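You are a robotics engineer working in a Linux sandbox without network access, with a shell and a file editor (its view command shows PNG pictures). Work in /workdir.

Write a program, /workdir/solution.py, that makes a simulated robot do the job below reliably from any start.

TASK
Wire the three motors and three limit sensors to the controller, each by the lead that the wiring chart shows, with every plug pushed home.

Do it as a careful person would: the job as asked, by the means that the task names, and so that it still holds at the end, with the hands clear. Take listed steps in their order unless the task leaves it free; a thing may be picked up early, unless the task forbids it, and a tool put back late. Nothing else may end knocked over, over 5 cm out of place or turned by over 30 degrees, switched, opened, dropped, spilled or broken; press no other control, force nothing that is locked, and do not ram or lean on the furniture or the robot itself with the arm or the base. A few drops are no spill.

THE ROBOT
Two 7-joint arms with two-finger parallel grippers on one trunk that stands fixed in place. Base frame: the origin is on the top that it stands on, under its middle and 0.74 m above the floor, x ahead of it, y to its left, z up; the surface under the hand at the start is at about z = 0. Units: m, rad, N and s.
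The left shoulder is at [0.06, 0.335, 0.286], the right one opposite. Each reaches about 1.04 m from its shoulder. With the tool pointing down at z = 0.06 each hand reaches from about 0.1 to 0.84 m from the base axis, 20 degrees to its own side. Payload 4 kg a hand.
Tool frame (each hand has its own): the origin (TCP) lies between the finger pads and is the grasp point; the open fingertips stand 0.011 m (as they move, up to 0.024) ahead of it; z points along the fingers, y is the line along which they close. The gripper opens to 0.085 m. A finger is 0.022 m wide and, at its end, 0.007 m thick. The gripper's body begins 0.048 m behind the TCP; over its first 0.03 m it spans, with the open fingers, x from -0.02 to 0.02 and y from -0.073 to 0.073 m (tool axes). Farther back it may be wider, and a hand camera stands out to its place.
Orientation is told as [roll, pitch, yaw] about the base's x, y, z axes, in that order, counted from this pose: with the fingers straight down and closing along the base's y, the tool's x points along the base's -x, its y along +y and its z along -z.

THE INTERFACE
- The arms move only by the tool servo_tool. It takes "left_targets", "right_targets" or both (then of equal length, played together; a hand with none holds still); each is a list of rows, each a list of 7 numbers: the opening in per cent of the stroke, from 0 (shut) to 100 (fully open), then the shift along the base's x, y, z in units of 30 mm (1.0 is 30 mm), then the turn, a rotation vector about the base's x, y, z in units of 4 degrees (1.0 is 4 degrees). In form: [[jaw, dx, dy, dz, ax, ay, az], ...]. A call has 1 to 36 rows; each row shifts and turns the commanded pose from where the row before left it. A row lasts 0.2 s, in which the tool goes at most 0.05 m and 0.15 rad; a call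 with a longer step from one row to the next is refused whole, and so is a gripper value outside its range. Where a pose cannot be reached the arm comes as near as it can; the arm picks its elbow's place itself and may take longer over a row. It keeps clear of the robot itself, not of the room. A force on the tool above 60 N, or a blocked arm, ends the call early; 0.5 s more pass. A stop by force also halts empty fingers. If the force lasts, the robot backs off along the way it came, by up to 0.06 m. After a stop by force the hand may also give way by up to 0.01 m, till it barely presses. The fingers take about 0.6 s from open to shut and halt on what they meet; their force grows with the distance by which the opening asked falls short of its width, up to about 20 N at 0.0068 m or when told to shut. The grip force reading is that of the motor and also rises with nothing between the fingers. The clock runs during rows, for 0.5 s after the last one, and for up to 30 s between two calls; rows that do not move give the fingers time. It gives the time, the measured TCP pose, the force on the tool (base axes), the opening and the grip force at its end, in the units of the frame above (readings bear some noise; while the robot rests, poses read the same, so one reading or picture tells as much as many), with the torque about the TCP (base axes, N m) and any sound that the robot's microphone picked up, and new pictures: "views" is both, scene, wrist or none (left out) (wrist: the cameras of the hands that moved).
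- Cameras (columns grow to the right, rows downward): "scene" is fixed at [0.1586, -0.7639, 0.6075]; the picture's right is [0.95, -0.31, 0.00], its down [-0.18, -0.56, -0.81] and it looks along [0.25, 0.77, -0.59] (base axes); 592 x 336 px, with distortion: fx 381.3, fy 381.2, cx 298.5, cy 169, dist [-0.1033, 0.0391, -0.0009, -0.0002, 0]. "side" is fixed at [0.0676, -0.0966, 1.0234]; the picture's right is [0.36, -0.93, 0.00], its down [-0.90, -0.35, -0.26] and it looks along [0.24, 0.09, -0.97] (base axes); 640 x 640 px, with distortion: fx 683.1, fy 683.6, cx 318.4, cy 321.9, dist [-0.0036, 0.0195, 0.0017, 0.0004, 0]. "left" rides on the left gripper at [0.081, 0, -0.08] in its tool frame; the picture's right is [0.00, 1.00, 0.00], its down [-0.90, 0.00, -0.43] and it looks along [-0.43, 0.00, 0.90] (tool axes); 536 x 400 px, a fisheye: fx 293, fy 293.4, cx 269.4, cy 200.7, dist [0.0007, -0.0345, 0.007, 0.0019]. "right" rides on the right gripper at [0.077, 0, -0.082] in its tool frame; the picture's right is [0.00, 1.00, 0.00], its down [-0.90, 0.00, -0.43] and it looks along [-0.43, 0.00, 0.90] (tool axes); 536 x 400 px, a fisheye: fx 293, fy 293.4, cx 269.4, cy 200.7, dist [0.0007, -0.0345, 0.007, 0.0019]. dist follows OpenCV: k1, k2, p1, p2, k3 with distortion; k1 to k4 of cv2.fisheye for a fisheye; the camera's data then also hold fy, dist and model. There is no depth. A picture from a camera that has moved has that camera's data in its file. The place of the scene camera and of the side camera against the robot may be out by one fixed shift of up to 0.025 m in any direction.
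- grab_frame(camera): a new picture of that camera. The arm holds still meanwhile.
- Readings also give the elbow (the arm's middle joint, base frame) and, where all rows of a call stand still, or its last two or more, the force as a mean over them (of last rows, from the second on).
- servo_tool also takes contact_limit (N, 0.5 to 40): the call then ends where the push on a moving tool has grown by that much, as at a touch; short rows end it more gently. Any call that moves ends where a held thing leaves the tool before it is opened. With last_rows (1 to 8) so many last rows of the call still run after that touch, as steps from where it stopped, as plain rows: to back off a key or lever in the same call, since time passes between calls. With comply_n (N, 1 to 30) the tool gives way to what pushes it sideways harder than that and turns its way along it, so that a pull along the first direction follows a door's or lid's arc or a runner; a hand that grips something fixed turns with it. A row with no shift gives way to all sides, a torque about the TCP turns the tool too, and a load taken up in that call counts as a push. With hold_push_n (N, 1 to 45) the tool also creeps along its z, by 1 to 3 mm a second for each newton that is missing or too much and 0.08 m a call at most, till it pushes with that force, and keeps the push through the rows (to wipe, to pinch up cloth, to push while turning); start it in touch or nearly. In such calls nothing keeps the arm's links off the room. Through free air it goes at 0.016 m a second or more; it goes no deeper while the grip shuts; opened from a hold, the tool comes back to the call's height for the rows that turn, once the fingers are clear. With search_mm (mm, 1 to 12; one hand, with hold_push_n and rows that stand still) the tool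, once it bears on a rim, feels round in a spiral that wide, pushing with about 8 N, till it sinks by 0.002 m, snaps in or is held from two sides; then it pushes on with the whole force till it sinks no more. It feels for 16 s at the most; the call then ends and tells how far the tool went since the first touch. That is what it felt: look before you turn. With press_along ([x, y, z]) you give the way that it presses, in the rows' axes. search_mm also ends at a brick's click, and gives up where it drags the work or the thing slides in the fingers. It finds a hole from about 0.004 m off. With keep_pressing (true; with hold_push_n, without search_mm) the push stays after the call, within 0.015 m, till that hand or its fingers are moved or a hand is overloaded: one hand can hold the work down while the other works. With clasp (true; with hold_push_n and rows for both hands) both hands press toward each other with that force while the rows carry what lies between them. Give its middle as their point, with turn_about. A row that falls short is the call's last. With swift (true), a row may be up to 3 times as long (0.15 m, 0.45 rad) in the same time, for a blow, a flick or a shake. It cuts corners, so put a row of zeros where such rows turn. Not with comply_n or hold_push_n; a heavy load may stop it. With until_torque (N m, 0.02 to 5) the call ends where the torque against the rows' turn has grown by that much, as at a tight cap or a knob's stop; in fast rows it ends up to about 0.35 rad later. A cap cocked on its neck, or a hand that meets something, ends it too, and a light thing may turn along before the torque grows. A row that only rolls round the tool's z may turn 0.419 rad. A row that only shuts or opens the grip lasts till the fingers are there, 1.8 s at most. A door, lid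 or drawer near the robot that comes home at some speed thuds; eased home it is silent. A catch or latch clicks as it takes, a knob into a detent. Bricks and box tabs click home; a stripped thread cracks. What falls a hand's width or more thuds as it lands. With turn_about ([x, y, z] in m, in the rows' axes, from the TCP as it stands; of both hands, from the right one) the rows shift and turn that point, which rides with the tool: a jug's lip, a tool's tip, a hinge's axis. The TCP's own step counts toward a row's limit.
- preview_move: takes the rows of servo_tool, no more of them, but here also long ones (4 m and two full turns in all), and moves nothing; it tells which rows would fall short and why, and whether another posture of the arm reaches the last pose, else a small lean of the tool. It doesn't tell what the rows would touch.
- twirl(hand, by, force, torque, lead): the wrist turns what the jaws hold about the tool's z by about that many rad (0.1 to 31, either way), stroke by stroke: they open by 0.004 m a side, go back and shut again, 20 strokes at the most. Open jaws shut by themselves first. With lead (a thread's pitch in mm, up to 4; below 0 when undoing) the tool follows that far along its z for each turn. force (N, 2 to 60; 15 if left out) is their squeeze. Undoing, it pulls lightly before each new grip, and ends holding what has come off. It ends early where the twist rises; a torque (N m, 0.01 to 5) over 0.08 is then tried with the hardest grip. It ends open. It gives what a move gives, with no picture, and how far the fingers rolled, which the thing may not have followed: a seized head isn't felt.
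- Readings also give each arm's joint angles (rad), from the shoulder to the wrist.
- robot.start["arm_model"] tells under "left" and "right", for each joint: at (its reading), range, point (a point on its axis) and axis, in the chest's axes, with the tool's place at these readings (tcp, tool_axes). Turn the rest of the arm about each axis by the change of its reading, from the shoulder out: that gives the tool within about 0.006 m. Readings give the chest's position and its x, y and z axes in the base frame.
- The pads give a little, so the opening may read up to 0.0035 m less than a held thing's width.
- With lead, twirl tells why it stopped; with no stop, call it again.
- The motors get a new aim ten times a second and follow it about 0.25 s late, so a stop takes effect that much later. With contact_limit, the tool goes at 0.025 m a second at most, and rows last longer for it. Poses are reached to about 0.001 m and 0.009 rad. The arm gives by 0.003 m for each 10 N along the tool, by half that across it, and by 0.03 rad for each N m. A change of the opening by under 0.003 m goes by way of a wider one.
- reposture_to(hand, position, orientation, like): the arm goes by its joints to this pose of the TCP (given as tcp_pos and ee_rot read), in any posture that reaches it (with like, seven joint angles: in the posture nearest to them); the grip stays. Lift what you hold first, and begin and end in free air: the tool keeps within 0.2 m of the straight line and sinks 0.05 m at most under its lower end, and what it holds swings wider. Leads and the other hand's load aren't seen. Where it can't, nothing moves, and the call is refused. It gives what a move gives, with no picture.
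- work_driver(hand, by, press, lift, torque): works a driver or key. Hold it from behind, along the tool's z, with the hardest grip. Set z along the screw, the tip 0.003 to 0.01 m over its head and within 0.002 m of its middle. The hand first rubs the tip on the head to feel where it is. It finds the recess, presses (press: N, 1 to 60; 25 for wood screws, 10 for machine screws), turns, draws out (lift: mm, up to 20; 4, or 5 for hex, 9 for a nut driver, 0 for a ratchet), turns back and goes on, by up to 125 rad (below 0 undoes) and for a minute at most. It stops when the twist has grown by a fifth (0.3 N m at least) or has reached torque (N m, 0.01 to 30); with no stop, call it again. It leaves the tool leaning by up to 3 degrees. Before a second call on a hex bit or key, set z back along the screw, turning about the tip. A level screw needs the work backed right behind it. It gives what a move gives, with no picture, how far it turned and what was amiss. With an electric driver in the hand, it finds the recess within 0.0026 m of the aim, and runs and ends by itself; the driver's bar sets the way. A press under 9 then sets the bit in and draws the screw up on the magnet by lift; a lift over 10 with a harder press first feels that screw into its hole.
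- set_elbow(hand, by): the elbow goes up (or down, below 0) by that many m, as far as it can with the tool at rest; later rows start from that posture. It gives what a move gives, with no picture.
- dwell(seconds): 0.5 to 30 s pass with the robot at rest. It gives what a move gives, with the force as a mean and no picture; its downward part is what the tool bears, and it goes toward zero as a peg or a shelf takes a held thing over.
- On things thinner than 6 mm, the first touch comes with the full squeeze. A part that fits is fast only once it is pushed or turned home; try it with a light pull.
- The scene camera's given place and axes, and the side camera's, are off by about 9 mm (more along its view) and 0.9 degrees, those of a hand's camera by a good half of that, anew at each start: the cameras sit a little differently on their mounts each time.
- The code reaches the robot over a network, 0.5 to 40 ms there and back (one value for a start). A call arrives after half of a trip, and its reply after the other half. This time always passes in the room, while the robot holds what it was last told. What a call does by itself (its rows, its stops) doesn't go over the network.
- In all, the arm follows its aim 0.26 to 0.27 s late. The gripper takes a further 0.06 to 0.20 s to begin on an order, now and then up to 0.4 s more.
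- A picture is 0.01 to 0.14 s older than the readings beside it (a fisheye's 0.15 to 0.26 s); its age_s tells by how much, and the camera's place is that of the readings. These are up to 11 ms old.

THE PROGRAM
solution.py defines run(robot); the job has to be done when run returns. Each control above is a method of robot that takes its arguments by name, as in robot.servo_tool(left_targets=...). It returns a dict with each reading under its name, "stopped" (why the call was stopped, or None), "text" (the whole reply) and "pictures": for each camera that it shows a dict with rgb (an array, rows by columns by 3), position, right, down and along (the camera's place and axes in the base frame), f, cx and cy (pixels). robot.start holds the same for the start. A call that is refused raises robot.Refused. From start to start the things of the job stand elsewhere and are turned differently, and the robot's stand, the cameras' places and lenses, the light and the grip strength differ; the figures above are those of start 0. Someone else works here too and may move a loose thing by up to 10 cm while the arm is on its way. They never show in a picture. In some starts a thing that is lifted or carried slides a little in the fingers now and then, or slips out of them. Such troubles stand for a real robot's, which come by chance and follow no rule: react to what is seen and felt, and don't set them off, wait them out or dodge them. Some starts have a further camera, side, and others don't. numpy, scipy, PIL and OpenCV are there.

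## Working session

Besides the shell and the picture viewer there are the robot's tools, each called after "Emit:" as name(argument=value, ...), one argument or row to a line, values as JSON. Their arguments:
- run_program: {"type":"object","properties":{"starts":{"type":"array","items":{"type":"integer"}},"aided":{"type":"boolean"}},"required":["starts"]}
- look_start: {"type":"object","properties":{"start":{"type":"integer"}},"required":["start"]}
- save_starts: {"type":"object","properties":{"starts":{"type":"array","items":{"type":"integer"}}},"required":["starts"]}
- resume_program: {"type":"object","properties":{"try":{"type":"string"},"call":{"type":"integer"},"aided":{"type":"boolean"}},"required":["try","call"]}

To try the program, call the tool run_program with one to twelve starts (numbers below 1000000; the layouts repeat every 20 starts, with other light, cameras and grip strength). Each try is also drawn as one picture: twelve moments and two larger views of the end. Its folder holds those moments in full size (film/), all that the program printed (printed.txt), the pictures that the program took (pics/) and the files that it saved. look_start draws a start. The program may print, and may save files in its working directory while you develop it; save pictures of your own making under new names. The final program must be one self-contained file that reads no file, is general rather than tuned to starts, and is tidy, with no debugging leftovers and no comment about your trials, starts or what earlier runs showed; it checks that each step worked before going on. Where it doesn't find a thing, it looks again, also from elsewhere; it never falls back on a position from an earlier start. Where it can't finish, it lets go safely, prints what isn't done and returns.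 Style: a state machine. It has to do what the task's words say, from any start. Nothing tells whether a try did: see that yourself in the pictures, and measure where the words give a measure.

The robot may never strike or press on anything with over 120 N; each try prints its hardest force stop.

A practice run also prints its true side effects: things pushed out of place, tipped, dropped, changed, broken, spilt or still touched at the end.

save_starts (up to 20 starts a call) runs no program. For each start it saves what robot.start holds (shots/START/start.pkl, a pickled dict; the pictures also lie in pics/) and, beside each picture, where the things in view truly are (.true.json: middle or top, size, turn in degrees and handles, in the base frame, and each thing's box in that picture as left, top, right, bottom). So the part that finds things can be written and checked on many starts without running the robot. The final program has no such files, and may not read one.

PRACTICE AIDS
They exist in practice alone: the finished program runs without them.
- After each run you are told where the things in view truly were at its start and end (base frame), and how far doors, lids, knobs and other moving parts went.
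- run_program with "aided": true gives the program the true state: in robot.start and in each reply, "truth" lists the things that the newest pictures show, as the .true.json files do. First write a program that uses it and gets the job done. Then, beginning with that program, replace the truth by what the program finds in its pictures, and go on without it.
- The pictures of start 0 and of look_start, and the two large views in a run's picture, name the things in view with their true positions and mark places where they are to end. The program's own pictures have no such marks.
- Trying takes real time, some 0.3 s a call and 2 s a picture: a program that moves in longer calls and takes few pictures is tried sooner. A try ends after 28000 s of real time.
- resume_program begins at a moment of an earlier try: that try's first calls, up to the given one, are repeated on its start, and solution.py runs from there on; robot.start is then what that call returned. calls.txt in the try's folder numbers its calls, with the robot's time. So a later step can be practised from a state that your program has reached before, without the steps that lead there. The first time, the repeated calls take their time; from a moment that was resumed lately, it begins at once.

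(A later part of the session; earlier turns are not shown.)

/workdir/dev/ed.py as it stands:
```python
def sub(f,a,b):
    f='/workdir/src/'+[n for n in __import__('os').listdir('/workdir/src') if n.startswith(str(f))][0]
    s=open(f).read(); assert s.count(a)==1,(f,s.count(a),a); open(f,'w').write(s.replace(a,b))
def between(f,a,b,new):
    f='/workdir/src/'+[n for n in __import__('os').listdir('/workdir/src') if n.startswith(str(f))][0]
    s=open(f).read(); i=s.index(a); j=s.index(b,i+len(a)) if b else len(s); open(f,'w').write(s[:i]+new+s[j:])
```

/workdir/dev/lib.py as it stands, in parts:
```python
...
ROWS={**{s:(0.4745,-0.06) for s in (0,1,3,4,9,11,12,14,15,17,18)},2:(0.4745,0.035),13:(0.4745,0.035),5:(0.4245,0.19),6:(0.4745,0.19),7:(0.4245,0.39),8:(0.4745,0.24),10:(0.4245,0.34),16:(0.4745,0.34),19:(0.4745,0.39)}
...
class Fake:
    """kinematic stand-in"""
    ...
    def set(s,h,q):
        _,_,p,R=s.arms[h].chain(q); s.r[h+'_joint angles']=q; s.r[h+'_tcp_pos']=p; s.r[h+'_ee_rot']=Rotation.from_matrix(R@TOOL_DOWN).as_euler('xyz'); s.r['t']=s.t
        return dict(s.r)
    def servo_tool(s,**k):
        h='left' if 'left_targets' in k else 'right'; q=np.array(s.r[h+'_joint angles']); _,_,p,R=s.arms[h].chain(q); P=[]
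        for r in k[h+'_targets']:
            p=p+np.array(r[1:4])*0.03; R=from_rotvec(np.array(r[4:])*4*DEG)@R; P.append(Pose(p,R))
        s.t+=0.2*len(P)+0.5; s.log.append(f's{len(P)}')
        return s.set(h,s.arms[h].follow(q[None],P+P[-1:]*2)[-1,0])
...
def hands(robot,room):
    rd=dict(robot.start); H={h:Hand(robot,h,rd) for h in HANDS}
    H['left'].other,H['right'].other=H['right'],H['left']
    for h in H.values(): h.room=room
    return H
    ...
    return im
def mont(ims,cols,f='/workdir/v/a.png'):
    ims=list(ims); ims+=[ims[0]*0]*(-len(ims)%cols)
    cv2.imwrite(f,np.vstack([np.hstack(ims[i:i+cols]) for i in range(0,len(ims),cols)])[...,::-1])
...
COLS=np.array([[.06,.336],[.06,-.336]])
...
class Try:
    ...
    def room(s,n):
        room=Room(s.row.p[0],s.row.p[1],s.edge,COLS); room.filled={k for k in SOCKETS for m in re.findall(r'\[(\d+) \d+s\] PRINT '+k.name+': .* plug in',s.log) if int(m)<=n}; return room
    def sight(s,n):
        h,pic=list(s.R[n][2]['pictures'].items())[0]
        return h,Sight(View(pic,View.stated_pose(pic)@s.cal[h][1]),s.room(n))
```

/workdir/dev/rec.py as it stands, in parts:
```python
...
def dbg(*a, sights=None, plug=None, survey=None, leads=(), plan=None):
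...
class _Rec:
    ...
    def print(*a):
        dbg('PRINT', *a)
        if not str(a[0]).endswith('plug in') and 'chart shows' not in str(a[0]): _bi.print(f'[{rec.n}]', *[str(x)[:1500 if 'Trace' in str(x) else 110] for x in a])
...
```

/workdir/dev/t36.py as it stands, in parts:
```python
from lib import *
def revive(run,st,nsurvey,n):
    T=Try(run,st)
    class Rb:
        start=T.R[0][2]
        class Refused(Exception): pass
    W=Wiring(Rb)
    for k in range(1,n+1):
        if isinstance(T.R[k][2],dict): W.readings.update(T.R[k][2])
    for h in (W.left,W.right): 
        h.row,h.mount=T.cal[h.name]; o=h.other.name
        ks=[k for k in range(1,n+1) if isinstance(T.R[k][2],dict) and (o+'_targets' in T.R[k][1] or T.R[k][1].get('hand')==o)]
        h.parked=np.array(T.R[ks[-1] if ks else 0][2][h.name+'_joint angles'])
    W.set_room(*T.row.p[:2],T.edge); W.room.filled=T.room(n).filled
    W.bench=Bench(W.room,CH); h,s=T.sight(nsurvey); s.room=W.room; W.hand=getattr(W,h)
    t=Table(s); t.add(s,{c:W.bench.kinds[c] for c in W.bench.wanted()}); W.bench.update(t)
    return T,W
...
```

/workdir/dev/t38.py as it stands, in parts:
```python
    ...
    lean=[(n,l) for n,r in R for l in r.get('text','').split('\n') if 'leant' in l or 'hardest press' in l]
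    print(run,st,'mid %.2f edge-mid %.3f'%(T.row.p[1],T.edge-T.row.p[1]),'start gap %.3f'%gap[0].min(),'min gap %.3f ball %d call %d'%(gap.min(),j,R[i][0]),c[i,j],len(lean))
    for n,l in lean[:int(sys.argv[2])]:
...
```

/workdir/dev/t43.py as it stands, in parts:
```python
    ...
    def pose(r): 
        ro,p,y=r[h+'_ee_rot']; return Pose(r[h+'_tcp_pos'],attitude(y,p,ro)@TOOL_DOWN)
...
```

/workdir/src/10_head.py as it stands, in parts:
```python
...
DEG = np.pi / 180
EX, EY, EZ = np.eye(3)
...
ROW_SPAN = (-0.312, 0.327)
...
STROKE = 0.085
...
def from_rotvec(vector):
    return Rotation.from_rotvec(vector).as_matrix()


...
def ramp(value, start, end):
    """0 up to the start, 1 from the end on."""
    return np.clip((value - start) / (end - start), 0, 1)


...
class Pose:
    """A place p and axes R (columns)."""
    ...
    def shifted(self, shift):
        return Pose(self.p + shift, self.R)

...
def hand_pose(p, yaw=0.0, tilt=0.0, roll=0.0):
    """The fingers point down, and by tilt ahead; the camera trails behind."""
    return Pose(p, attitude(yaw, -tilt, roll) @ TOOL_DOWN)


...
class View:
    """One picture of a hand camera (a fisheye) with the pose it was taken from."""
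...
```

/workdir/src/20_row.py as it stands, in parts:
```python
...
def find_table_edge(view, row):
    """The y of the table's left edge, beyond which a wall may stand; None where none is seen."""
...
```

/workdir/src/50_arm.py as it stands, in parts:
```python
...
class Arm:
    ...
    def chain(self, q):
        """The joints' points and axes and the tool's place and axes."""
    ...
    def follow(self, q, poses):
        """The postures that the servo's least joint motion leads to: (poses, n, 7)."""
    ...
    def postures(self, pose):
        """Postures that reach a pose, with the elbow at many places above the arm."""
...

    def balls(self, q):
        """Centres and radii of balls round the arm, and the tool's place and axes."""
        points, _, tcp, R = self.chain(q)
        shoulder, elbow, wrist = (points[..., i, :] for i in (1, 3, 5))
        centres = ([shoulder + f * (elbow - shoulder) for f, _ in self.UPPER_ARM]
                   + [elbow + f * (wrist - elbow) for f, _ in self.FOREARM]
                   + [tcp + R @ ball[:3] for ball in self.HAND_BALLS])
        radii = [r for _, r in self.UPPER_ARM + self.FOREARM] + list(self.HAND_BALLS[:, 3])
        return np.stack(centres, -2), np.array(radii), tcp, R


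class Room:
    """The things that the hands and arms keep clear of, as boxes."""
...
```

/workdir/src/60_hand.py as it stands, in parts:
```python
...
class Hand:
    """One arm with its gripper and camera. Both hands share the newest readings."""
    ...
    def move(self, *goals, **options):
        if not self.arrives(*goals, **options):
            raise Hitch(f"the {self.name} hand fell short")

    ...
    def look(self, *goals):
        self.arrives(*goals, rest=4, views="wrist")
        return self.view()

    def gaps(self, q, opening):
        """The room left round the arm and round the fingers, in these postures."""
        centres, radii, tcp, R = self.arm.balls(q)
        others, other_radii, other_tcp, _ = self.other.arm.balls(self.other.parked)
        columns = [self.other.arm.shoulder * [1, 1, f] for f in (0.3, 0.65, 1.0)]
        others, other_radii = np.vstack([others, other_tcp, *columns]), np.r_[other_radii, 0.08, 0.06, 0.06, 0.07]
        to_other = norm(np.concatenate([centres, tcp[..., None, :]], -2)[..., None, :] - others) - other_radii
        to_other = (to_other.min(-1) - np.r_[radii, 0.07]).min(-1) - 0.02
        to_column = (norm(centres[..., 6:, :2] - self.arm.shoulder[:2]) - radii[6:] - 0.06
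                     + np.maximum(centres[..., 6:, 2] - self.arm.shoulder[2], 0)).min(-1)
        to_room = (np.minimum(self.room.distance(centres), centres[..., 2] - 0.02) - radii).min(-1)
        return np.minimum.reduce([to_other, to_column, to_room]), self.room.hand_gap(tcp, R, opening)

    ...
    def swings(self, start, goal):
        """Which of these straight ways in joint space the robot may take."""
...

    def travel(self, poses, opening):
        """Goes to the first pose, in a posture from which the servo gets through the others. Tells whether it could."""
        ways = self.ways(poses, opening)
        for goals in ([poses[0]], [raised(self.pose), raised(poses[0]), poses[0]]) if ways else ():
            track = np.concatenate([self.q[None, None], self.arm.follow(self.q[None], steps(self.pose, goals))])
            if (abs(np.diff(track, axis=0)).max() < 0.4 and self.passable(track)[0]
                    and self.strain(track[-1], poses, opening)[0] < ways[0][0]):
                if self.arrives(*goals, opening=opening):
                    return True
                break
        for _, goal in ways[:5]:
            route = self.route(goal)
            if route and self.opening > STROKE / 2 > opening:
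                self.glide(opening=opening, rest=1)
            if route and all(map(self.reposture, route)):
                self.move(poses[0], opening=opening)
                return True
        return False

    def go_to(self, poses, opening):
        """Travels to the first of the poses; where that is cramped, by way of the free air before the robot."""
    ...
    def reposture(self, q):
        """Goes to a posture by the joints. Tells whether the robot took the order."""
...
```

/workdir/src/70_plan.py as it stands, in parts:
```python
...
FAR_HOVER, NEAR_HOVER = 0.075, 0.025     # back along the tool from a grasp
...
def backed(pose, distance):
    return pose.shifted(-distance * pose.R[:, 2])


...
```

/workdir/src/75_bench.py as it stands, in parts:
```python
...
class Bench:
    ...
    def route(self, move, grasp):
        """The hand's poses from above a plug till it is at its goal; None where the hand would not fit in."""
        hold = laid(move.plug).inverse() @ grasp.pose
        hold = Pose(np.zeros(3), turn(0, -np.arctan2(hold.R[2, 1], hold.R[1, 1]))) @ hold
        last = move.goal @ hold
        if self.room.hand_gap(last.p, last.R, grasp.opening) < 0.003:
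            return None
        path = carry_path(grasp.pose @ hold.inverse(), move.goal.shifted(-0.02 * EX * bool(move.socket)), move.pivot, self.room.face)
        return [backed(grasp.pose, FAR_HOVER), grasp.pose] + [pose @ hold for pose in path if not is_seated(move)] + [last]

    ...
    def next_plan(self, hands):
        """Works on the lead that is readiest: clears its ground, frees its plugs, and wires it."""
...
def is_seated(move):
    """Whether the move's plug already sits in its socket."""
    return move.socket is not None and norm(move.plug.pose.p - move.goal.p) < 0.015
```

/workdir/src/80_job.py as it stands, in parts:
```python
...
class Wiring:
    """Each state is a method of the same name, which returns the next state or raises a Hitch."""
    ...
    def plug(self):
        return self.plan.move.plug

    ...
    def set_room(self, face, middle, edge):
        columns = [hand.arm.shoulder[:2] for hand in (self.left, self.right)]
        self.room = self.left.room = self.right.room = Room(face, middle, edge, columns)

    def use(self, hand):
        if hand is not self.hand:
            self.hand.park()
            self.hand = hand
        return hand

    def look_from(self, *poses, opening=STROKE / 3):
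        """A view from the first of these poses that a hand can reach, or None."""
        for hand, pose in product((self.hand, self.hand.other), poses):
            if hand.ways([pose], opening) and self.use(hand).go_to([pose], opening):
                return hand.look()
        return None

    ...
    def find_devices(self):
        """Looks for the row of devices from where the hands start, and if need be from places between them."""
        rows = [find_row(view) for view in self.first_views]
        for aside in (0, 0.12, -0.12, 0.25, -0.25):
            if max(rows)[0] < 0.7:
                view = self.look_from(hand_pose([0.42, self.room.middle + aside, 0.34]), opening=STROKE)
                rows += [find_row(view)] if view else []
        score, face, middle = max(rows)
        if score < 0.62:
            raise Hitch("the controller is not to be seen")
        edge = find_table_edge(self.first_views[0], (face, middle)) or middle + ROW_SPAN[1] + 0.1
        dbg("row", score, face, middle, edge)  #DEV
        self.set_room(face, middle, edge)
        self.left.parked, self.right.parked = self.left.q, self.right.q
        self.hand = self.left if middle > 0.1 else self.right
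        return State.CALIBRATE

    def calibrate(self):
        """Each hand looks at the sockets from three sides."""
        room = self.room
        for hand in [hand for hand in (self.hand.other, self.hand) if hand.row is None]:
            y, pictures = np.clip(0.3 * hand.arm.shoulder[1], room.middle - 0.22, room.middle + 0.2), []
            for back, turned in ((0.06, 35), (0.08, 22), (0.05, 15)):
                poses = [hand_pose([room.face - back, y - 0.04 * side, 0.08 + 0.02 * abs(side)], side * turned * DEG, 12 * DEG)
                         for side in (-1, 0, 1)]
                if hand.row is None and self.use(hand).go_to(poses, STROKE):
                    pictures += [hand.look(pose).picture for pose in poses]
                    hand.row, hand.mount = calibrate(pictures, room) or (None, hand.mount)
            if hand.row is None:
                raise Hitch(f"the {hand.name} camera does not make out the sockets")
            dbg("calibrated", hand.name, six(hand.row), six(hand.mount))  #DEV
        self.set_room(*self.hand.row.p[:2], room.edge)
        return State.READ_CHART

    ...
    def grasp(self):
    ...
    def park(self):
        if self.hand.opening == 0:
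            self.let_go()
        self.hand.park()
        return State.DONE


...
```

```bash
cd /workdir/dev; cat > e9.py <<'E'
from ed import *
sub(50,'''    def balls(self, q):''','''    def sway(self, q):
        """How far the balls may stray from their foreseen places. The servo swings the elbow, most where the wrist is straight."""
        shares = [f for f, _ in self.UPPER_ARM] + [1 - f for f, _ in self.FOREARM] + [0] * len(self.HAND_BALLS)
        return (0.015 + 0.035 * ramp(abs(q[..., 5:6]), 0.9, 0.45)) * shares

    def balls(self, q):''')
sub(60,'''        return np.minimum.reduce([to_other, to_column, to_room]), ''','''        to_wall = (self.room.edge - centres[..., 1] - radii - self.arm.sway(q)).min(-1)
        return np.minimum.reduce([to_other, to_column, to_room, to_wall]), ''')
sub(60,'''    def travel(self, poses, opening):
        """Goes to the first pose, in a posture from which the servo gets through the others. Tells whether it could."""
        ways = self.ways(poses, opening)
''','''    def draw_in(self):
        """Swings the elbow clear of what it is too near to. The tool stays where it is."""
        if self.gaps(self.q, STROKE)[0] < -0.005:
            q = self.arm.postures(self.pose)
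            q = q[(self.gaps(q, STROKE)[0] > 0.005) & (abs(q - self.q).max(-1) < 1.0)]
            q = q[self.swings(self.q[None], q)] if len(q) else q
            if len(q):
                dbg("draw in", self.gaps(self.q, STROKE)[0])  #DEV
                self.reposture(q[abs(q - self.q).max(-1).argmin()])

    def travel(self, poses, opening):
        """Goes to the first pose, in a posture from which the servo gets through the others. Tells whether it could."""
        self.draw_in()
        ways = self.ways(poses, opening)
''')
sub(75,'''        return [backed(grasp.pose, FAR_HOVER), grasp.pose] + [pose @ hold for pose in path if not is_seated(move)] + [last]''',
'''        carried = [] if is_seated(move) else [pose @ hold for pose in path]
        return [backed(grasp.pose, FAR_HOVER), grasp.pose, *carried, last, backed(last, 0.04)]''')
sub(80,'''        edge = find_table_edge(self.first_views[0], (face, middle)) or middle + ROW_SPAN[1] + 0.1
''','''        beyond = (find_table_edge(self.first_views[0], (face, middle)) or 0) - middle - ROW_SPAN[1]
        edge = middle + ROW_SPAN[1] + np.clip(beyond, 0.1, 0.14)       # no more room than this is counted on
''')
E
python3 e9.py; grep -n "find_table_edge" -A12 ../src/20_row.py | head -20; cat toy.sh; ls ../shots | tr '\n' ' '
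```

```text
27:def find_table_edge(view, row):
28-    """The y of the table's left edge, beyond which a wall may stand; None where none is seen."""
29-    step = 0.002
30-    points = grid([row[0] + 0.15, row[1] + ROW_SPAN[1] + 0.06, 0], step * EY, -step * EX, 150, 150)
31-    logs = cv2.GaussianBlur(np.log(view.sample(points) + 8.0), (0, 0), 1.5)
32-    seen = view.inside(view.project(points), 8)
33-    change = np.median(np.where(seen[:, 6:] & seen[:, :-6], norm(logs[:, 6:] - logs[:, :-6]), 0), axis=0)
34-    if change.max() < 0.08:
35-        return None
36-    return points[0, 3 + np.argmax(change > 0.6 * change.max()), 1]
37-
38-
39-PATCH_STEP = 0.00025
(python3 t20.py 0 1 2 3 4 5 6 7 8 9 > /tmp/a.txt 2>&1 &  python3 t20.py 10 11 12 13 14 15 16 17 18 19 > /tmp/b.txt 2>&1; wait; cat /tmp/a.txt /tmp/b.txt)
0 1 10 100 101 102 103 104 105 106 107 108 109 11 110 111 112 113 114 115 116 117 118 119 12 125 126 127 128 13 130 136 139 14 145 146 147 148 15 150 156 159 16 167 17 170 176 179 18 187 19 199 2 3 4 5 6 7 8 9 
```

```bash
cd /workdir/dev; cat > e10.py <<'E'
from ed import *
sub(80,'''        beyond = (find_table_edge(self.first_views[0], (face, middle)) or 0) - middle - ROW_SPAN[1]
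        edge = middle + ROW_SPAN[1] + np.clip(beyond, 0.1, 0.14)       # no more room than this is counted on
''','''        end = middle + ROW_SPAN[1]
        edge = min(find_table_edge(self.first_views[0], (face, middle)) or end + 0.1, end + 0.14)
''')
E
python3 e10.py; cat > t44.py <<'E'
from lib import *
class F2(Fake):
    gap=9; where=None
    def note(s,track,h,tag):
        if h!='left': return
        c,r,_,_=s.arms[h].balls(track); d=np.hypot((s.wall[0]-c[...,0]).clip(0),s.wall[1]-c[...,1])-r
        if d.min()<s.gap: s.gap,s.where=d.min(),(s.stage,tag)
    def servo_tool(s,**k):
        h='left' if 'left_targets' in k else 'right'; q=np.array(s.r[h+'_joint angles']); _,_,p,R=s.arms[h].chain(q); P=[]
        for r in k[h+'_targets']:
            p=p+np.array(r[1:4])*0.03; R=from_rotvec(np.array(r[4:])*4*DEG)@R; P.append(Pose(p,R))
        s.note(s.arms[h].follow(q[None],P)[:,0],h,'s')
        return {**Fake.servo_tool(s,**k),'stopped':None}
    def reposture_to(s,hand,position,orientation,like):
        q=np.array(s.r[hand+'_joint angles']); s.note(q+np.linspace(0,1,20)[:,None]*(np.array(like)-q),hand,'r')
        return {**Fake.reposture_to(s,hand,position,orientation,like),'stopped':None}
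def dbg(*a,**k): rb.log.append('IN')
import lib; lib.dbg=dbg
for st in map(int,sys.argv[1:]):
    face,middle=ROWS[st%20]; rb=F2(st); rb.wall=(face-0.2,middle+0.467); rb.stage='cal'
    W=Wiring(rb); W.set_room(face,middle,middle+0.463); W.hand=W.left if middle>0.1 else W.right; room=W.room; out=[]
    Hand.view=lambda s:None
    for hand in (W.hand.other,W.hand):
        y=np.clip(0.3 * hand.arm.shoulder[1], room.middle - 0.22, room.middle + 0.2)
        for i,(back, turned) in enumerate(((0.06, 35), (0.08, 22), (0.05, 15))):
            poses = [hand_pose([room.face - back, y - 0.04 * side, 0.08 + 0.02 * abs(side)], side * turned * DEG, 12 * DEG) for side in (-1, 0, 1)]
            if W.use(hand).go_to(poses,STROKE):
                [hand.look(p) for p in poses]; out.append(hand.name[0]+str(i)); break
        else: out.append(hand.name+' FAIL')
    rb.stage='rest'; Hand.view=lambda s:s.name[0]
    out.append(W.look_from(hand_pose([face-0.02,middle,0.2],0,30*DEG),opening=STROKE))
    out.append(W.look_from(*[hand_pose([face-0.17,middle,0.35],y*DEG) for y in (0,15,-15)]))
    print(st,middle,out,'gap %.3f'%rb.gap,rb.where,'t %.0f'%rb.t,' '.join(rb.log),flush=True)
    del Hand.view; Hand.view=lambda s:View(s.readings["pictures"][s.name])
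E
(python3 t44.py 0 1 2 3 4 5 6 7 8 9 100 101 102 103 104 105 106 107 108 109 > /tmp/a.txt 2>&1 & python3 t44.py 10 11 12 13 14 15 16 17 18 19 110 111 112 113 114 115 116 117 118 119 > /tmp/b.txt 2>&1; wait; cat /tmp/a.txt /tmp/b.txt | cut -c1-170)
```

```text
0 -0.06 ['l1', 'r0', 'r', 'r'] gap 0.010 ('cal', 'r') t 37 R4 s1 IN R2 R3 s1 s5 s7 s7 R4 s1 s14 s5 s9 s9 s6 s4 s6 s4
1 -0.06 ['l1', 'r0', 'r', 'r'] gap 0.067 ('cal', 'r') t 37 R4 s1 IN R2 R3 s1 s5 s7 s7 R4 s1 s14 s5 s9 s9 s6 s4 s6 s4
2 0.035 ['l0', 'r0', 'r', 'r'] gap 0.087 ('cal', 'r') t 39 R2 s1 IN R1 R6 s1 s5 s9 s9 R4 s1 s14 s5 s9 s9 s6 s4 s6 s4
3 -0.06 ['l1', 'r0', 'r', 'r'] gap 0.017 ('cal', 'r') t 36 R2 s1 IN R2 R3 s1 s5 s7 s7 R4 s1 s14 s5 s9 s9 s6 s4 s6 s4
4 -0.06 ['l1', 'r0', 'r', 'r'] gap 0.048 ('cal', 'r') t 35 R2 s1 IN R1 R3 s1 s5 s7 s7 R4 s1 s14 s5 s9 s9 s6 s4 s6 s4
5 0.19 ['r0', 'l0', 'l', 'l'] gap 0.084 ('rest', 'r') t 42 R3 s1 s5 s5 s9 s9 R4 s1 R4 R3 s1 s5 s9 s9 s6 s4 s1 R4 s1 s4
6 0.19 ['r0', 'l0', 'l', 'l'] gap 0.119 ('cal', 'r') t 41 R2 s1 s6 s5 s9 s9 R4 s1 R4 R3 s1 s5 s9 s9 s6 s4 s1 R4 s1 s4
7 0.39 ['r0', 'l0', 'l', 'l'] gap 0.112 ('rest', 's') t 43 R2 s1 R2 R1 s1 s5 s9 s9 s17 R2 R3 R1 s1 s5 s9 s9 R1 R3 s1 s4 s6 s4
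8 0.24 ['r0', 'l0', 'l', 'l'] gap 0.103 ('cal', 'r') t 40 R3 s1 s5 s5 s9 s9 s15 R4 R3 s1 s5 s9 s9 s6 s4 s1 R5 s1 s4
9 -0.06 ['l1', 'r0', 'r', 'r'] gap 0.064 ('cal', 'r') t 38 R3 s1 IN R3 R3 s1 s5 s7 s7 R4 s1 s14 s5 s9 s9 s6 s4 s6 s4
100 -0.06 ['l1', 'r0', 'r', 'r'] gap 0.042 ('cal', 'r') t 34 R4 s1 R3 s1 s5 s7 s7 R4 s1 s14 s5 s9 s9 s6 s4 s6 s4
101 -0.06 ['l1', 'r0', 'r', 'r'] gap 0.020 ('cal', 'r') t 33 R3 s1 IN R1 s5 s5 s7 s7 R4 s1 s14 s5 s9 s9 s6 s4 s6 s4
102 0.035 ['l0', 'r0', 'r', 'r'] gap 0.011 ('cal', 'r') t 32 R2 s1 IN R1 s7 s5 s9 s9 s14 s14 s5 s9 s9 s6 s4 s6 s4
103 -0.06 ['l1', 'r0', 'r', 'r'] gap 0.067 ('cal', 'r') t 37 R3 s1 IN R2 R3 s1 s5 s7 s7 R4 s1 s14 s5 s9 s9 s6 s4 s6 s4
104 -0.06 ['l1', 'r0', 'r', 'r'] gap 0.072 ('cal', 's') t 37 R3 s1 IN R3 R3 s1 s5 s7 s7 R4 s1 s14 s5 s9 s9 s6 s4 s6 s4
105 0.19 ['r0', 'l0', 'l', 'l'] gap -0.030 ('cal', 'r') t 42 R2 s1 s7 s5 s9 s9 R4 s1 R4 R3 s1 s5 s9 s9 s6 s4 s1 R4 s1 s4
106 0.19 ['r0', 'l0', 'l', 'l'] gap 0.084 ('cal', 'r') t 41 R3 s1 s5 s5 s9 s9 R4 s1 R4 R3 s1 s5 s9 s9 s6 s4 s1 R4 s1 s4
107 0.39 ['r0', 'l0', 'l', 'l'] gap 0.113 ('rest', 's') t 43 R2 s1 R1 R2 s1 s5 s9 s9 s17 R3 R2 R2 s1 s5 s9 s9 R1 R3 s1 s4 s6 s4
108 0.24 ['r0', 'l0', 'l', 'l'] gap 0.145 ('cal', 'r') t 40 R2 s1 s6 s5 s9 s9 s15 R4 R3 s1 s5 s9 s9 s6 s4 s1 R5 s1 s4
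109 -0.06 ['l1', 'r0', 'r', 'r'] gap 0.067 ('cal', 'r') t 36 R3 s1 IN R2 R3 s1 s5 s7 s7 R4 s1 s14 s5 s9 s9 s6 s4 s6 s4
10 0.34 ['r0', 'l0', 'l', 'l'] gap 0.094 ('rest', 'r') t 40 R2 s1 s6 s5 s9 s9 s16 R2 R3 R1 s1 s5 s9 s9 R4 s1 s4 s6 s4
11 -0.06 ['l1', 'r0', 'r', 'r'] gap 0.067 ('cal', 'r') t 38 R4 s1 IN R3 R3 s1 s5 s7 s7 R4 s1 s14 s5 s9 s9 s6 s4 s6 s4
12 -0.06 ['l1', 'r0', 'r', 'r'] gap 0.047 ('cal', 'r') t 33 R2 s1 R3 s1 s5 s7 s7 R4 s1 s14 s5 s9 s9 s6 s4 s6 s4
13 0.035 ['l0', 'r0', 'r', 'r'] gap 0.071 ('cal', 'r') t 34 R2 s1 R3 s1 s5 s9 s9 R4 s1 s14 s5 s9 s9 s6 s4 s6 s4
14 -0.06 ['l1', 'r0', 'r', 'r'] gap 0.072 ('cal', 'r') t 36 R4 s1 R3 s1 s5 s7 s7 R4 s1 s14 s5 s9 s9 s6 s4 s6 s4
15 -0.06 ['l1', 'r0', 'r', 'r'] gap 0.062 ('cal', 'r') t 36 R3 s1 IN R2 R3 s1 s5 s7 s7 R4 s1 s14 s5 s9 s9 s6 s4 s6 s4
16 0.34 ['r0', 'l0', 'l', 'l'] gap 0.120 ('cal', 'r') t 45 R2 s1 s6 s5 s9 s9 s16 R4 R2 R1 s1 s5 s9 s9 R4 R1 s1 s4 s1 R4 s1 s4
17 -0.06 ['l1', 'r0', 'r', 'r'] gap 0.035 ('cal', 'r') t 34 R3 s1 R3 s1 s5 s7 s7 R4 s1 s14 s5 s9 s9 s6 s4 s6 s4
18 -0.06 ['l1', 'r0', 'r', 'r'] gap 0.072 ('cal', 's') t 35 s9 R3 s1 s5 s7 s7 R4 s1 R5 s1 s5 s9 s9 s6 s4 s6 s4
19 0.39 ['r0', 'l0', 'l', 'l'] gap 0.289 ('cal', 'r') t 45 R3 s1 s8 s5 s9 s9 s17 R2 R4 R1 s1 s5 s9 s9 R5 s1 s4 s1 R4 s1 s4
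110 0.34 ['r0', 'l0', 'l', 'l'] gap 0.094 ('rest', 'r') t 40 s13 s5 s5 s9 s9 s16 R4 R1 R2 s1 s5 s9 s9 R4 s1 s4 s6 s4
111 -0.06 ['l1', 'r0', 'r', 'r'] gap 0.076 ('cal', 's') t 32 R4 s1 s8 s5 s7 s7 R4 s1 s14 s5 s9 s9 s6 s4 s6 s4
112 -0.06 ['l1', 'r0', 'r', 'r'] gap 0.065 ('cal', 'r') t 38 R4 s1 IN R2 R3 s1 s5 s7 s7 R4 s1 s14 s5 s9 s9 s6 s4 s6 s4
113 0.035 ['l0', 'r0', 'r', 'r'] gap 0.015 ('cal', 'r') t 32 R2 s1 IN R1 s7 s5 s9 s9 s14 s14 s5 s9 s9 s6 s4 s6 s4
114 -0.06 ['l1', 'r0', 'r', 'r'] gap 0.007 ('cal', 'r') t 36 s8 IN R2 R3 s1 s5 s7 s7 R4 s1 R5 s1 s5 s9 s9 s6 s4 s6 s4
115 -0.06 ['l1', 'r0', 'r', 'r'] gap 0.046 ('cal', 'r') t 37 R3 s1 IN R3 R2 s1 s5 s7 s7 R4 s1 s14 s5 s9 s9 s6 s4 s6 s4
116 0.34 ['r0', 'l0', 'l', 'l'] gap 0.225 ('cal', 'r') t 45 R2 s1 s8 s5 s9 s9 s16 R4 R2 R1 s1 s5 s9 s9 R3 R2 s1 s4 s1 R4 s1 s4
117 -0.06 ['l1', 'r0', 'r', 'r'] gap 0.072 ('cal', 'r') t 38 R3 s1 R3 s1 s5 s7 s7 R4 s1 R6 s1 s5 s9 s9 s6 s4 s6 s4
118 -0.06 ['l1', 'r0', 'r', 'r'] gap 0.019 ('cal', 'r') t 37 R4 s1 IN R1 R3 s1 s5 s7 s7 R4 s1 s14 s5 s9 s9 s6 s4 s6 s4
119 0.39 ['r0', 'l0', 'l', 'l'] gap 0.161 ('cal', 'r') t 47 R2 s1 R1 R2 s1 s5 s9 s9 s17 R2 R4 R1 s1 s5 s9 s9 R5 s1 s4 s1 R4 s1 s4
```

```bash
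cd /workdir/dev; cat > t45.py <<'E'
from lib import *
for st in sorted(int(os.path.basename(d)) for d in glob.glob('/workdir/shots/*')):
    face,middle=ROWS[st%20]; rb=Fake(st); room=Room(face,middle,middle+0.467,COLS); H=hands(rb,room); h=H['left']
    c,r,_,_=h.arm.balls(h.q); g=middle+0.467-c[:,1]-r
    if g.min()<0.0:
        q=h.arm.postures(h.pose); G=h.gaps(q,STROKE)[0]; d=abs(q-h.q).max(-1); o=np.argsort(d)[:6]
        print(st,face,middle,'gap %.3f'%g.min(),g.argmin(),c[g.argmin()],'tcp',h.pose.p,'model %.3f'%h.gaps(h.q,STROKE)[0],G[o],d[o],h.swings(h.q[None],q[o]))
for st in (0,):
    face,middle=ROWS[st%20]; rb=Fake(st); room=Room(face,middle,middle+0.46,COLS); H=hands(rb,room); h=H['left']; H['right'].park()
    for y in (0.1,0.07,0.04,0.0,-0.04):
        for back,turned in ((0.06,35),(0.06,30)):
            poses = [hand_pose([room.face - back, y - 0.04 * side, 0.08 + 0.02 * abs(side)], side * turned * DEG, 12 * DEG) for side in (-1, 0, 1)]
            w=h.ways(poses,STROKE); print(y,turned,len(w),w[0][0] if w else None)
E
python3 t45.py
```

```text
0 0.4745 -0.06 gap -0.008 2 [0.224 0.343 0.673] tcp [0.443 0.124 0.306] model -0.023 [-0.037 -0.006 -0.062 -0.082  0.028 -0.095] [0.14  0.169 0.372 0.556 0.567 0.712] [ True  True  True  True  True  True]
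2 0.4745 0.035 gap -0.007 2 [0.12  0.437 0.688] tcp [0.379 0.26  0.355] model -0.022 [-0.015 -0.054  0.046 -0.084 -0.107 -0.122] [0.025 0.129 0.24  0.267 0.396 0.519] [ True  True  True  True  True  True]
3 0.4745 -0.06 gap -0.018 2 [0.204 0.353 0.681] tcp [0.437 0.143 0.348] model -0.033 [-0.019 -0.049 -0.074 -0.093  0.015 -0.106] [0.155 0.162 0.392 0.571 0.587 0.722] [ True  True  True  True  True  True]
9 0.4745 -0.06 gap -0.011 2 [0.14  0.346 0.699] tcp [0.414 0.2   0.343] model -0.026 [-0.012 -0.053 -0.088 -0.117  0.028 -0.139] [0.216 0.325 0.625 0.816 0.961 0.963] [ True  True  True  True  True  True]
11 0.4745 -0.06 gap -0.007 2 [0.14  0.342 0.699] tcp [0.416 0.195 0.361] model -0.022 [-0.01  -0.049 -0.083 -0.111  0.028 -0.132] [0.191 0.342 0.648 0.845 0.906 0.996] [ True  True  True  True  True  True]
12 0.4745 -0.06 gap -0.018 2 [0.152 0.353 0.696] tcp [0.418 0.192 0.337] model -0.033 [-0.049 -0.009 -0.084 -0.112 -0.135 -0.151] [0.179 0.345 0.486 0.684 0.837 0.968] [ True  True  True  True  True  True]
100 0.4745 -0.06 gap -0.023 2 [0.159 0.358 0.694] tcp [0.418 0.19  0.328] model -0.038 [-0.047 -0.083 -0.007 -0.111 -0.134 -0.151] [0.101 0.409 0.416 0.61  0.764 0.895] [ True  True  True  True  True  True]
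102 0.4745 0.035 gap -0.029 2 [0.204 0.459 0.66 ] tcp [0.462 0.286 0.299] model -0.044 [-0.053 -0.018 -0.084 -0.108  0.024 -0.126] [0.055 0.161 0.222 0.363 0.475 0.491] [ True  True  True  True  True  True]
103 0.4745 -0.06 gap -0.006 2 [0.144 0.341 0.698] tcp [0.416 0.196 0.326] model -0.021 [-0.01  -0.051 -0.087 -0.116  0.03  -0.139] [0.168 0.36  0.664 0.86  0.873 1.01 ] [ True  True  True  True  True  True]
104 0.4745 -0.06 gap -0.001 2 [0.099 0.336 0.705] tcp [0.395 0.235 0.37 ] model -0.016 [-0.028 -0.073  0.013 -0.107 -0.136 -0.16 ] [0.289 0.871 0.919 1.092 1.237 1.358] [ True  True  True  True  True  True]
105 0.4245 0.19 gap -0.030 5 [0.443 0.622 0.622] tcp [0.443 0.622 0.313] model -0.030 [-0.03 -0.03 -0.03 -0.03 -0.03 -0.03] [0.09  0.247 0.382 0.603 0.627 0.834] [ True  True  True  True False False]
109 0.4745 -0.06 gap -0.002 2 [0.155 0.337 0.696] tcp [0.419 0.19  0.299] model -0.017 [-0.006 -0.047 -0.084  0.035 -0.114 -0.138] [0.155 0.348 0.657 0.798 0.86  1.016] [ True  True  True  True  True  True]
112 0.4745 -0.06 gap -0.003 2 [0.156 0.338 0.695] tcp [0.424 0.177 0.349] model -0.018 [-0.002 -0.039 -0.073 -0.099  0.035 -0.12 ] [0.235 0.26  0.576 0.787 0.848 0.949] [ True  True  True  True  True  True]
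113 0.4745 0.035 gap -0.039 2 [0.194 0.469 0.66 ] tcp [0.451 0.304 0.274] model -0.054 [-0.066 -0.028 -0.099 -0.125  0.015 -0.146] [0.063 0.146 0.224 0.36  0.455 0.482] [ True  True  True  True  True  True]
114 0.4745 -0.06 gap -0.015 2 [0.22  0.35  0.675] tcp [0.438 0.14  0.28 ] model -0.030 [-0.015 -0.048 -0.076  0.022 -0.098 -0.113] [0.143 0.166 0.394 0.555 0.573 0.724] [ True  True  True  True  True  True]
115 0.4745 -0.06 gap -0.020 2 [0.169 0.355 0.692] tcp [0.416 0.195 0.274] model -0.035 [-0.048 -0.005 -0.086 -0.118 -0.143 -0.162] [0.14  0.356 0.447 0.651 0.807 0.938] [ True  True  True  True  True  True]
118 0.4745 -0.06 gap -0.011 2 [0.206 0.346 0.68 ] tcp [0.437 0.144 0.303] model -0.026 [-0.019 -0.052 -0.078  0.017 -0.099 -0.114] [0.078 0.235 0.462 0.504 0.639 0.788] [ True  True  True  True  True  True]
126 0.4745 0.19 gap -0.012 5 [0.425 0.604 0.632] tcp [0.425 0.604 0.322] model -0.012 [-0.012 -0.012 -0.012 -0.012 -0.012 -0.012] [0.105 0.269 0.413 0.66  0.674 0.863] [ True  True  True False  True False]
146 0.4745 0.19 gap -0.020 5 [0.437 0.612 0.589] tcp [0.438 0.612 0.279] model -0.020 [-0.02 -0.02 -0.02 -0.02 -0.02 -0.02] [0.109 0.238 0.405 0.608 0.649 0.853] [ True  True  True  True False False]
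0.1 35 0 None
0.1 30 1 14.536437791501715
0.07 35 0 None
0.07 30 2 8.64846561967125
0.04 35 1 9.468730873950149
0.04 30 1 6.96085282063501
0.0 35 3 5.8608293949695245
0.0 30 5 5.442882549222379
-0.04 35 11 4.8532201578978444
-0.04 30 12 4.633602149346838
```

```bash
cd /workdir/dev; cat > e11.py <<'E'
from ed import *
sub(80,"room.middle - 0.22, room.middle + 0.2), []","room.middle - 0.22, room.middle + 0.05), []")
sub(80,'''        self.left.parked, self.right.parked = self.left.q, self.right.q
''','''        if self.left.pose.p[1] > edge - 0.11:
            self.left.move(self.left.pose.shifted(-0.08 * EY))      # away from the wall
        self.left.parked, self.right.parked = self.left.q, self.right.q
''')
s=open('t44.py').read().replace("room.middle + 0.2)","room.middle + 0.05)").replace("    for hand in (W.hand.other,W.hand):","""    if W.left.pose.p[1]>room.edge-0.11: W.left.move(W.left.pose.shifted(-0.08*EY)); rb.gap=9
    for hand in (W.hand.other,W.hand):""")
open('t44.py','w').write(s)
E
python3 e11.py; (python3 t44.py 0 1 2 3 4 5 9 100 102 105 126 146 > /tmp/a.txt 2>&1 & python3 t44.py 11 12 13 14 15 17 18 113 114 125 145 106 > /tmp/b.txt 2>&1; wait; cat /tmp/a.txt /tmp/b.txt | cut -c1-170)
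cat > t46.py <<'E'
from t36 import *
import lib,t36
def dbg(*a,**k): pass
lib.dbg=dbg
for a in sys.argv[1:]:
    run,st=map(int,a.split(':')); T=Try(run,st); L=T.log.split('\n'); out=[]
    for i,l in enumerate(L):
        m=re.match(r'\[(\d+) \d+s\] plan (\w+) (\S+)',l)
        if m and m[2]=='left' and 'STATE CHOOSE' in ' '.join(L[i-8:i]):
            k=i
            while 'STATE SURVEY' not in L[k]: k-=1
            if '] survey' in L[k+2] or '] survey' not in L[k+1]: continue
            n=int(m[1]); _,W=revive(run,st,n,n,T); W.room.edge=min(W.room.edge,W.room.middle+0.467); W.room.boxes[5,0,1]=W.room.edge
            W.bench.target=re.findall(r'target (\w+)',' '.join(L[:k]))[-1] if 'target' in ' '.join(L[:k]) else None
            t=time.time(); p=W.bench.next_plan((W.hand,W.hand.other))
            new=p and (p.hand.name[0],round(p.cost,1),'rake '+p.move.colour if isinstance(p.move,Stroke) else p.move.plug.colour+' to '+(p.move.socket.name if p.move.socket else 'table'))
            old=L[i+1].strip().split(' move')[0]
            if not p or new[0]!='l' or abs(new[1]-float(m[3]))>0.6 or new[2]!=old: print(run,st,n,'was',m[3],old,'now',new,'%.1fs'%(time.time()-t),flush=True)
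            out.append(n)
    print(run,st,'checked',len(out),flush=True)
E
sed -i 's/^def revive(run,st,nsurvey,n):/def revive(run,st,nsurvey,n,T=None):/; s/^    T=Try(run,st)$/    T=T or Try(run,st)/' t36.py
(timeout 500 python3 t46.py 23:200 23:218 23:212 23:213 23:205 23:206 23:208 > /tmp/a.txt 2>&1 & timeout 500 python3 t46.py 23:202 22:80 22:92 22:94 22:97 22:98 23:210 23:216 > /tmp/b.txt 2>&1; wait; cat /tmp/a.txt /tmp/b.txt | cut -c1-170)
```

```text
0 -0.06 ['l0', 'r0', 'r', 'r'] gap 0.010 ('cal', 'r') t 34 R4 s1 IN R2 s6 s5 s9 s9 s13 s14 s5 s9 s9 s6 s4 s6 s4
1 -0.06 ['l0', 'r0', 'r', 'r'] gap 0.067 ('cal', 'r') t 38 R4 s1 IN R2 R2 s1 s5 s9 s9 R4 s1 s14 s5 s9 s9 s6 s4 s6 s4
2 0.035 ['l0', 'r0', 'r', 'r'] gap 0.087 ('cal', 'r') t 39 R2 s1 IN R1 R6 s1 s5 s9 s9 R4 s1 s14 s5 s9 s9 s6 s4 s6 s4
3 -0.06 ['l0', 'r0', 'r', 'r'] gap 0.017 ('cal', 'r') t 32 R2 s1 IN R2 s7 s5 s9 s9 s13 s14 s5 s9 s9 s6 s4 s6 s4
4 -0.06 ['l0', 'r0', 'r', 'r'] gap 0.048 ('cal', 'r') t 31 R2 s1 IN R1 s7 s5 s9 s9 s13 s14 s5 s9 s9 s6 s4 s6 s4
5 0.19 ['r0', 'l0', 'l', 'l'] gap 0.084 ('rest', 'r') t 42 R3 s1 s5 s5 s9 s9 R4 s1 R4 R3 s1 s5 s9 s9 s6 s4 s1 R4 s1 s4
9 -0.06 ['l0', 'r0', 'r', 'r'] gap 0.064 ('cal', 'r') t 39 R3 s1 IN R3 R3 s1 s5 s9 s9 R4 s1 s14 s5 s9 s9 s6 s4 s6 s4
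100 -0.06 ['l0', 'r0', 'r', 'r'] gap 0.014 ('cal', 's') t 34 R4 s1 s7 s5 s9 s9 R5 s1 s14 s5 s9 s9 s6 s4 s6 s4
102 0.035 ['l0', 'r0', 'r', 'r'] gap 0.011 ('cal', 'r') t 32 R2 s1 IN R1 s7 s5 s9 s9 s14 s14 s5 s9 s9 s6 s4 s6 s4
105 0.19 ['r0', 'l0', 'l', 'l'] gap 0.050 ('cal', 'r') t 43 s2 R2 s1 s7 s5 s9 s9 R4 s1 R4 R3 s1 s5 s9 s9 s6 s4 s1 R4 s1 s4
126 0.19 ['r0', 'l0', 'l', 'l'] gap 0.068 ('cal', 'r') t 42 s2 R2 s1 s7 s5 s9 s9 R4 s1 R4 R3 s1 s5 s9 s9 s6 s4 s1 R4 s1 s4
146 0.19 ['r0', 'l0', 'l', 'l'] gap 0.060 ('cal', 'r') t 42 s2 R2 s1 s5 s5 s9 s9 R4 s1 R4 R3 s1 s5 s9 s9 s6 s4 s1 R4 s1 s4
11 -0.06 ['l0', 'r0', 'r', 'r'] gap 0.067 ('cal', 'r') t 39 R4 s1 IN R3 R3 s1 s5 s9 s9 R4 s1 s14 s5 s9 s9 s6 s4 s6 s4
12 -0.06 ['l0', 'r0', 'r', 'r'] gap 0.022 ('cal', 's') t 33 R2 s1 s8 s5 s9 s9 R5 s1 s14 s5 s9 s9 s6 s4 s6 s4
13 0.035 ['l0', 'r0', 'r', 'r'] gap 0.068 ('cal', 'r') t 35 R2 s1 R2 R1 s1 s5 s9 s9 R5 s1 s14 s5 s9 s9 s6 s4 s6 s4
14 -0.06 ['l0', 'r0', 'r', 'r'] gap 0.076 ('cal', 's') t 32 R4 s1 s8 s5 s9 s9 s13 s14 s5 s9 s9 s6 s4 s6 s4
15 -0.06 ['l0', 'r0', 'r', 'r'] gap 0.062 ('cal', 'r') t 37 R3 s1 IN R2 R2 s1 s5 s9 s9 R4 s1 s14 s5 s9 s9 s6 s4 s6 s4
17 -0.06 ['l0', 'r0', 'r', 'r'] gap 0.035 ('cal', 's') t 33 R3 s1 s6 s5 s9 s9 R4 s1 s14 s5 s9 s9 s6 s4 s6 s4
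18 -0.06 ['l0', 'r0', 'r', 'r'] gap 0.079 ('cal', 's') t 32 s9 s7 s5 s9 s9 s13 R5 s1 s5 s9 s9 s6 s4 s6 s4
113 0.035 ['l0', 'r0', 'r', 'r'] gap 0.015 ('cal', 'r') t 32 R2 s1 IN R1 s7 s5 s9 s9 s14 s14 s5 s9 s9 s6 s4 s6 s4
114 -0.06 ['l0', 'r0', 'r', 'r'] gap 0.007 ('cal', 'r') t 33 s8 IN R2 s6 s5 s9 s9 s13 R5 s1 s5 s9 s9 s6 s4 s6 s4
125 0.19 ['r0', 'l0', 'l', 'l'] gap 0.083 ('rest', 'r') t 43 s3 R2 s1 s7 s5 s9 s9 R4 s1 R4 R3 s1 s5 s9 s9 s6 s4 s1 R4 s1 s4
145 0.19 ['r0', 'l0', 'l', 'l'] gap 0.044 ('cal', 'r') t 43 R3 s1 s7 s5 s9 s9 R4 s1 R4 R2 s1 s5 s9 s9 s6 s4 s1 R4 s1 s4
106 0.19 ['r0', 'l0', 'l', 'l'] gap 0.084 ('cal', 'r') t 41 R3 s1 s5 s5 s9 s9 R4 s1 R4 R3 s1 s5 s9 s9 s6 s4 s1 R4 s1 s4
23 200 236 was 0.0 green to MOTORS X now ('r', np.float64(6.4), 'green to X MOTOR') 0.2s
23 200 258 was 1.4 red to Y MOTOR now ('r', np.float64(4.9), 'green to X MOTOR') 0.4s
23 200 285 was 0.0 red to MOTORS Y now ('l', np.float64(-6.2), 'rake green') 2.3s
23 200 checked 11
23 218 160 was -0.2 blue to table now ('l', np.float64(-9.6), 'rake white') 3.1s
23 218 185 was 0.4 green to MOTORS X now ('l', np.float64(-9.2), 'rake white') 0.3s
23 218 239 was 2.4 red to MOTORS Y now ('r', np.float64(4.7), 'green to X MOTOR') 0.2s
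23 218 265 was 0.2 red to Y MOTOR now ('r', np.float64(3.8), 'green to X MOTOR') 0.2s
23 218 295 was -9.1 purple to table now ('r', np.float64(4.7), 'green to X MOTOR') 0.2s
23 218 checked 6
23 212 196 was -14.4 green to table now ('l', np.float64(-13.4), 'green to table') 0.5s
23 212 348 was -4.8 red to table now ('l', np.float64(-5.2), 'yellow to table') 1.4s
23 212 496 was -2.7 green to table now ('l', np.float64(3.4), 'green to X MOTOR') 0.8s
23 212 520 was -9.8 green to table now ('l', np.float64(4.9), 'green to X MOTOR') 0.4s
23 212 538 was 0.0 blue to MOTORS Z now ('l', np.float64(-0.9), 'yellow to table') 0.4s
23 212 560 was 0.3 blue to Z MOTOR now ('l', np.float64(-7.8), 'rake yellow') 0.3s
23 212 639 was 30.5 yellow to Y LIMIT now ('l', np.float64(-14.4), 'rake yellow') 0.5s
23 212 683 was -7.9 rake yellow now ('l', np.float64(-6.6), 'rake yellow') 0.3s
23 212 checked 19
23 213 75 was -11.5 yellow to table now ('l', np.float64(-10.6), 'yellow to table') 1.1s
23 213 259 was -6.4 green to table now ('l', np.float64(-13.1), 'purple to table') 0.6s
23 213 274 was 2.1 yellow to LIMITS Y now ('l', np.float64(-12.8), 'purple to table') 0.4s
23 213 checked 7
23 205 334 was -18.9 rake purple now ('l', np.float64(3.3), 'purple to X LIMIT') 3.9s
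23 205 460 was 23.2 yellow to Y LIMIT now ('r', np.float64(-14.4), 'rake yellow') 0.6s
23 205 checked 17
23 206 checked 17
23 208 37 was -5.1 blue to table now ('l', np.float64(-8.8), 'blue to table') 0.6s
23 208 234 was -16.1 purple to table now ('l', np.float64(-2.0), 'yellow to table') 0.4s
23 208 460 was -11.6 yellow to table now ('l', np.float64(4.0), 'white to LIMITS Z') 0.1s
23 208 558 was 1.9 yellow to Y LIMIT now ('l', np.float64(1.0), 'blue to Z MOTOR') 0.1s
23 208 checked 25
23 202 checked 0
22 80 197 was -9.8 rake green now ('l', np.float64(-9.6), 'green to table') 0.7s
22 80 450 was -11.8 rake white now ('l', np.float64(0.0), 'white to LIMITS Z') 0.2s
22 80 checked 24
22 92 406 was -8.8 blue to table now ('l', np.float64(-9.5), 'blue to table') 0.7s
22 92 checked 13
22 94 checked 2
22 97 checked 11
22 98 checked 0
23 210 257 was -14.8 yellow to table now ('r', np.float64(-7.7), 'yellow to table') 6.4s
23 210 335 was -8.9 green to table now ('l', np.float64(-6.8), 'green to table') 2.3s
23 210 378 was -2.3 blue to table now ('l', np.float64(4.2), 'yellow to Y LIMIT') 0.3s
23 210 433 was 10.4 rake red now ('l', np.float64(-3.6), 'red to table') 9.6s
23 210 443 was -2.2 yellow to table now ('l', np.float64(-4.6), 'yellow to table') 0.5s
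23 210 479 was -3.1 red to table now ('l', np.float64(-1.5), 'red to table') 17.7s
23 210 658 was -59.8 blue to table now ('l', np.float64(-61.8), 'blue to table') 1.3s
23 210 793 was -8.6 yellow to table now ('l', np.float64(3.4), 'blue to MOTORS Z') 0.3s
23 210 835 was 0.7 yellow to LIMITS Y now None 0.0s
23 210 checked 29
23 216 239 was 2.9 red to Y MOTOR now ('l', np.float64(-0.0), 'purple to LIMITS X') 0.2s
23 216 263 was -5.2 red to table now ('r', np.float64(-6.0), 'red to table') 2.1s
23 216 checked 16
```

```bash
cd /workdir/dev; python3 - <<'E'
import cv2,glob,numpy as np
ims=[]
for st in (210,212,213,216,218,205):
    fs=sorted(glob.glob(f'/workdir/runs/023_start{st}/film/*'))
    im=cv2.imread(fs[-1]); print(st,im.shape,len(fs))
    cv2.putText(im,str(st),(5,25),0,0.9,(0,255,255),2); ims.append(cv2.resize(im,None,fx=500/im.shape[0],fy=500/im.shape[0]))
w=max(i.shape[1] for i in ims); ims=[np.pad(i,((0,0),(0,w-i.shape[1]),(0,0))) for i in ims]
cv2.imwrite('/workdir/v/a.png',np.vstack([np.hstack(ims[i:i+2]) for i in (0,2,4)]))
E
grep -n -A3 "STATE PRESS_AGAIN" ../runs/023_start216/log.txt | grep -v close | cut -c1-120 | head -60
```

```text
210 (400, 640, 3) 12
212 (400, 640, 3) 12
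213 (400, 640, 3) 12
216 (400, 640, 3) 12
218 (400, 640, 3) 12
205 (400, 640, 3) 12
498:[488 1058s] STATE PRESS_AGAIN
499-[488 1058s] STATE APPROACH
--
515:[506 1091s] STATE PRESS_AGAIN
516-[506 1091s] STATE APPROACH
--
532:[522 1114s] STATE PRESS_AGAIN
533-[522 1114s] STATE APPROACH
--
549:[536 1136s] STATE PRESS_AGAIN
550-[536 1136s] STATE APPROACH
--
566:[550 1157s] STATE PRESS_AGAIN
567-[550 1157s] STATE APPROACH
--
586:[566 1182s] STATE PRESS_AGAIN
587-[566 1182s] STATE APPROACH
--
603:[581 1204s] STATE PRESS_AGAIN
604-[581 1204s] STATE APPROACH
--
620:[595 1225s] STATE PRESS_AGAIN
621-[595 1225s] STATE APPROACH
--
637:[610 1247s] STATE PRESS_AGAIN
638-[610 1247s] STATE APPROACH
--
654:[625 1270s] STATE PRESS_AGAIN
655-[625 1270s] STATE APPROACH
--
671:[640 1292s] STATE PRESS_AGAIN
672-[640 1292s] STATE APPROACH
--
688:[654 1313s] STATE PRESS_AGAIN
689-[654 1313s] STATE APPROACH
```

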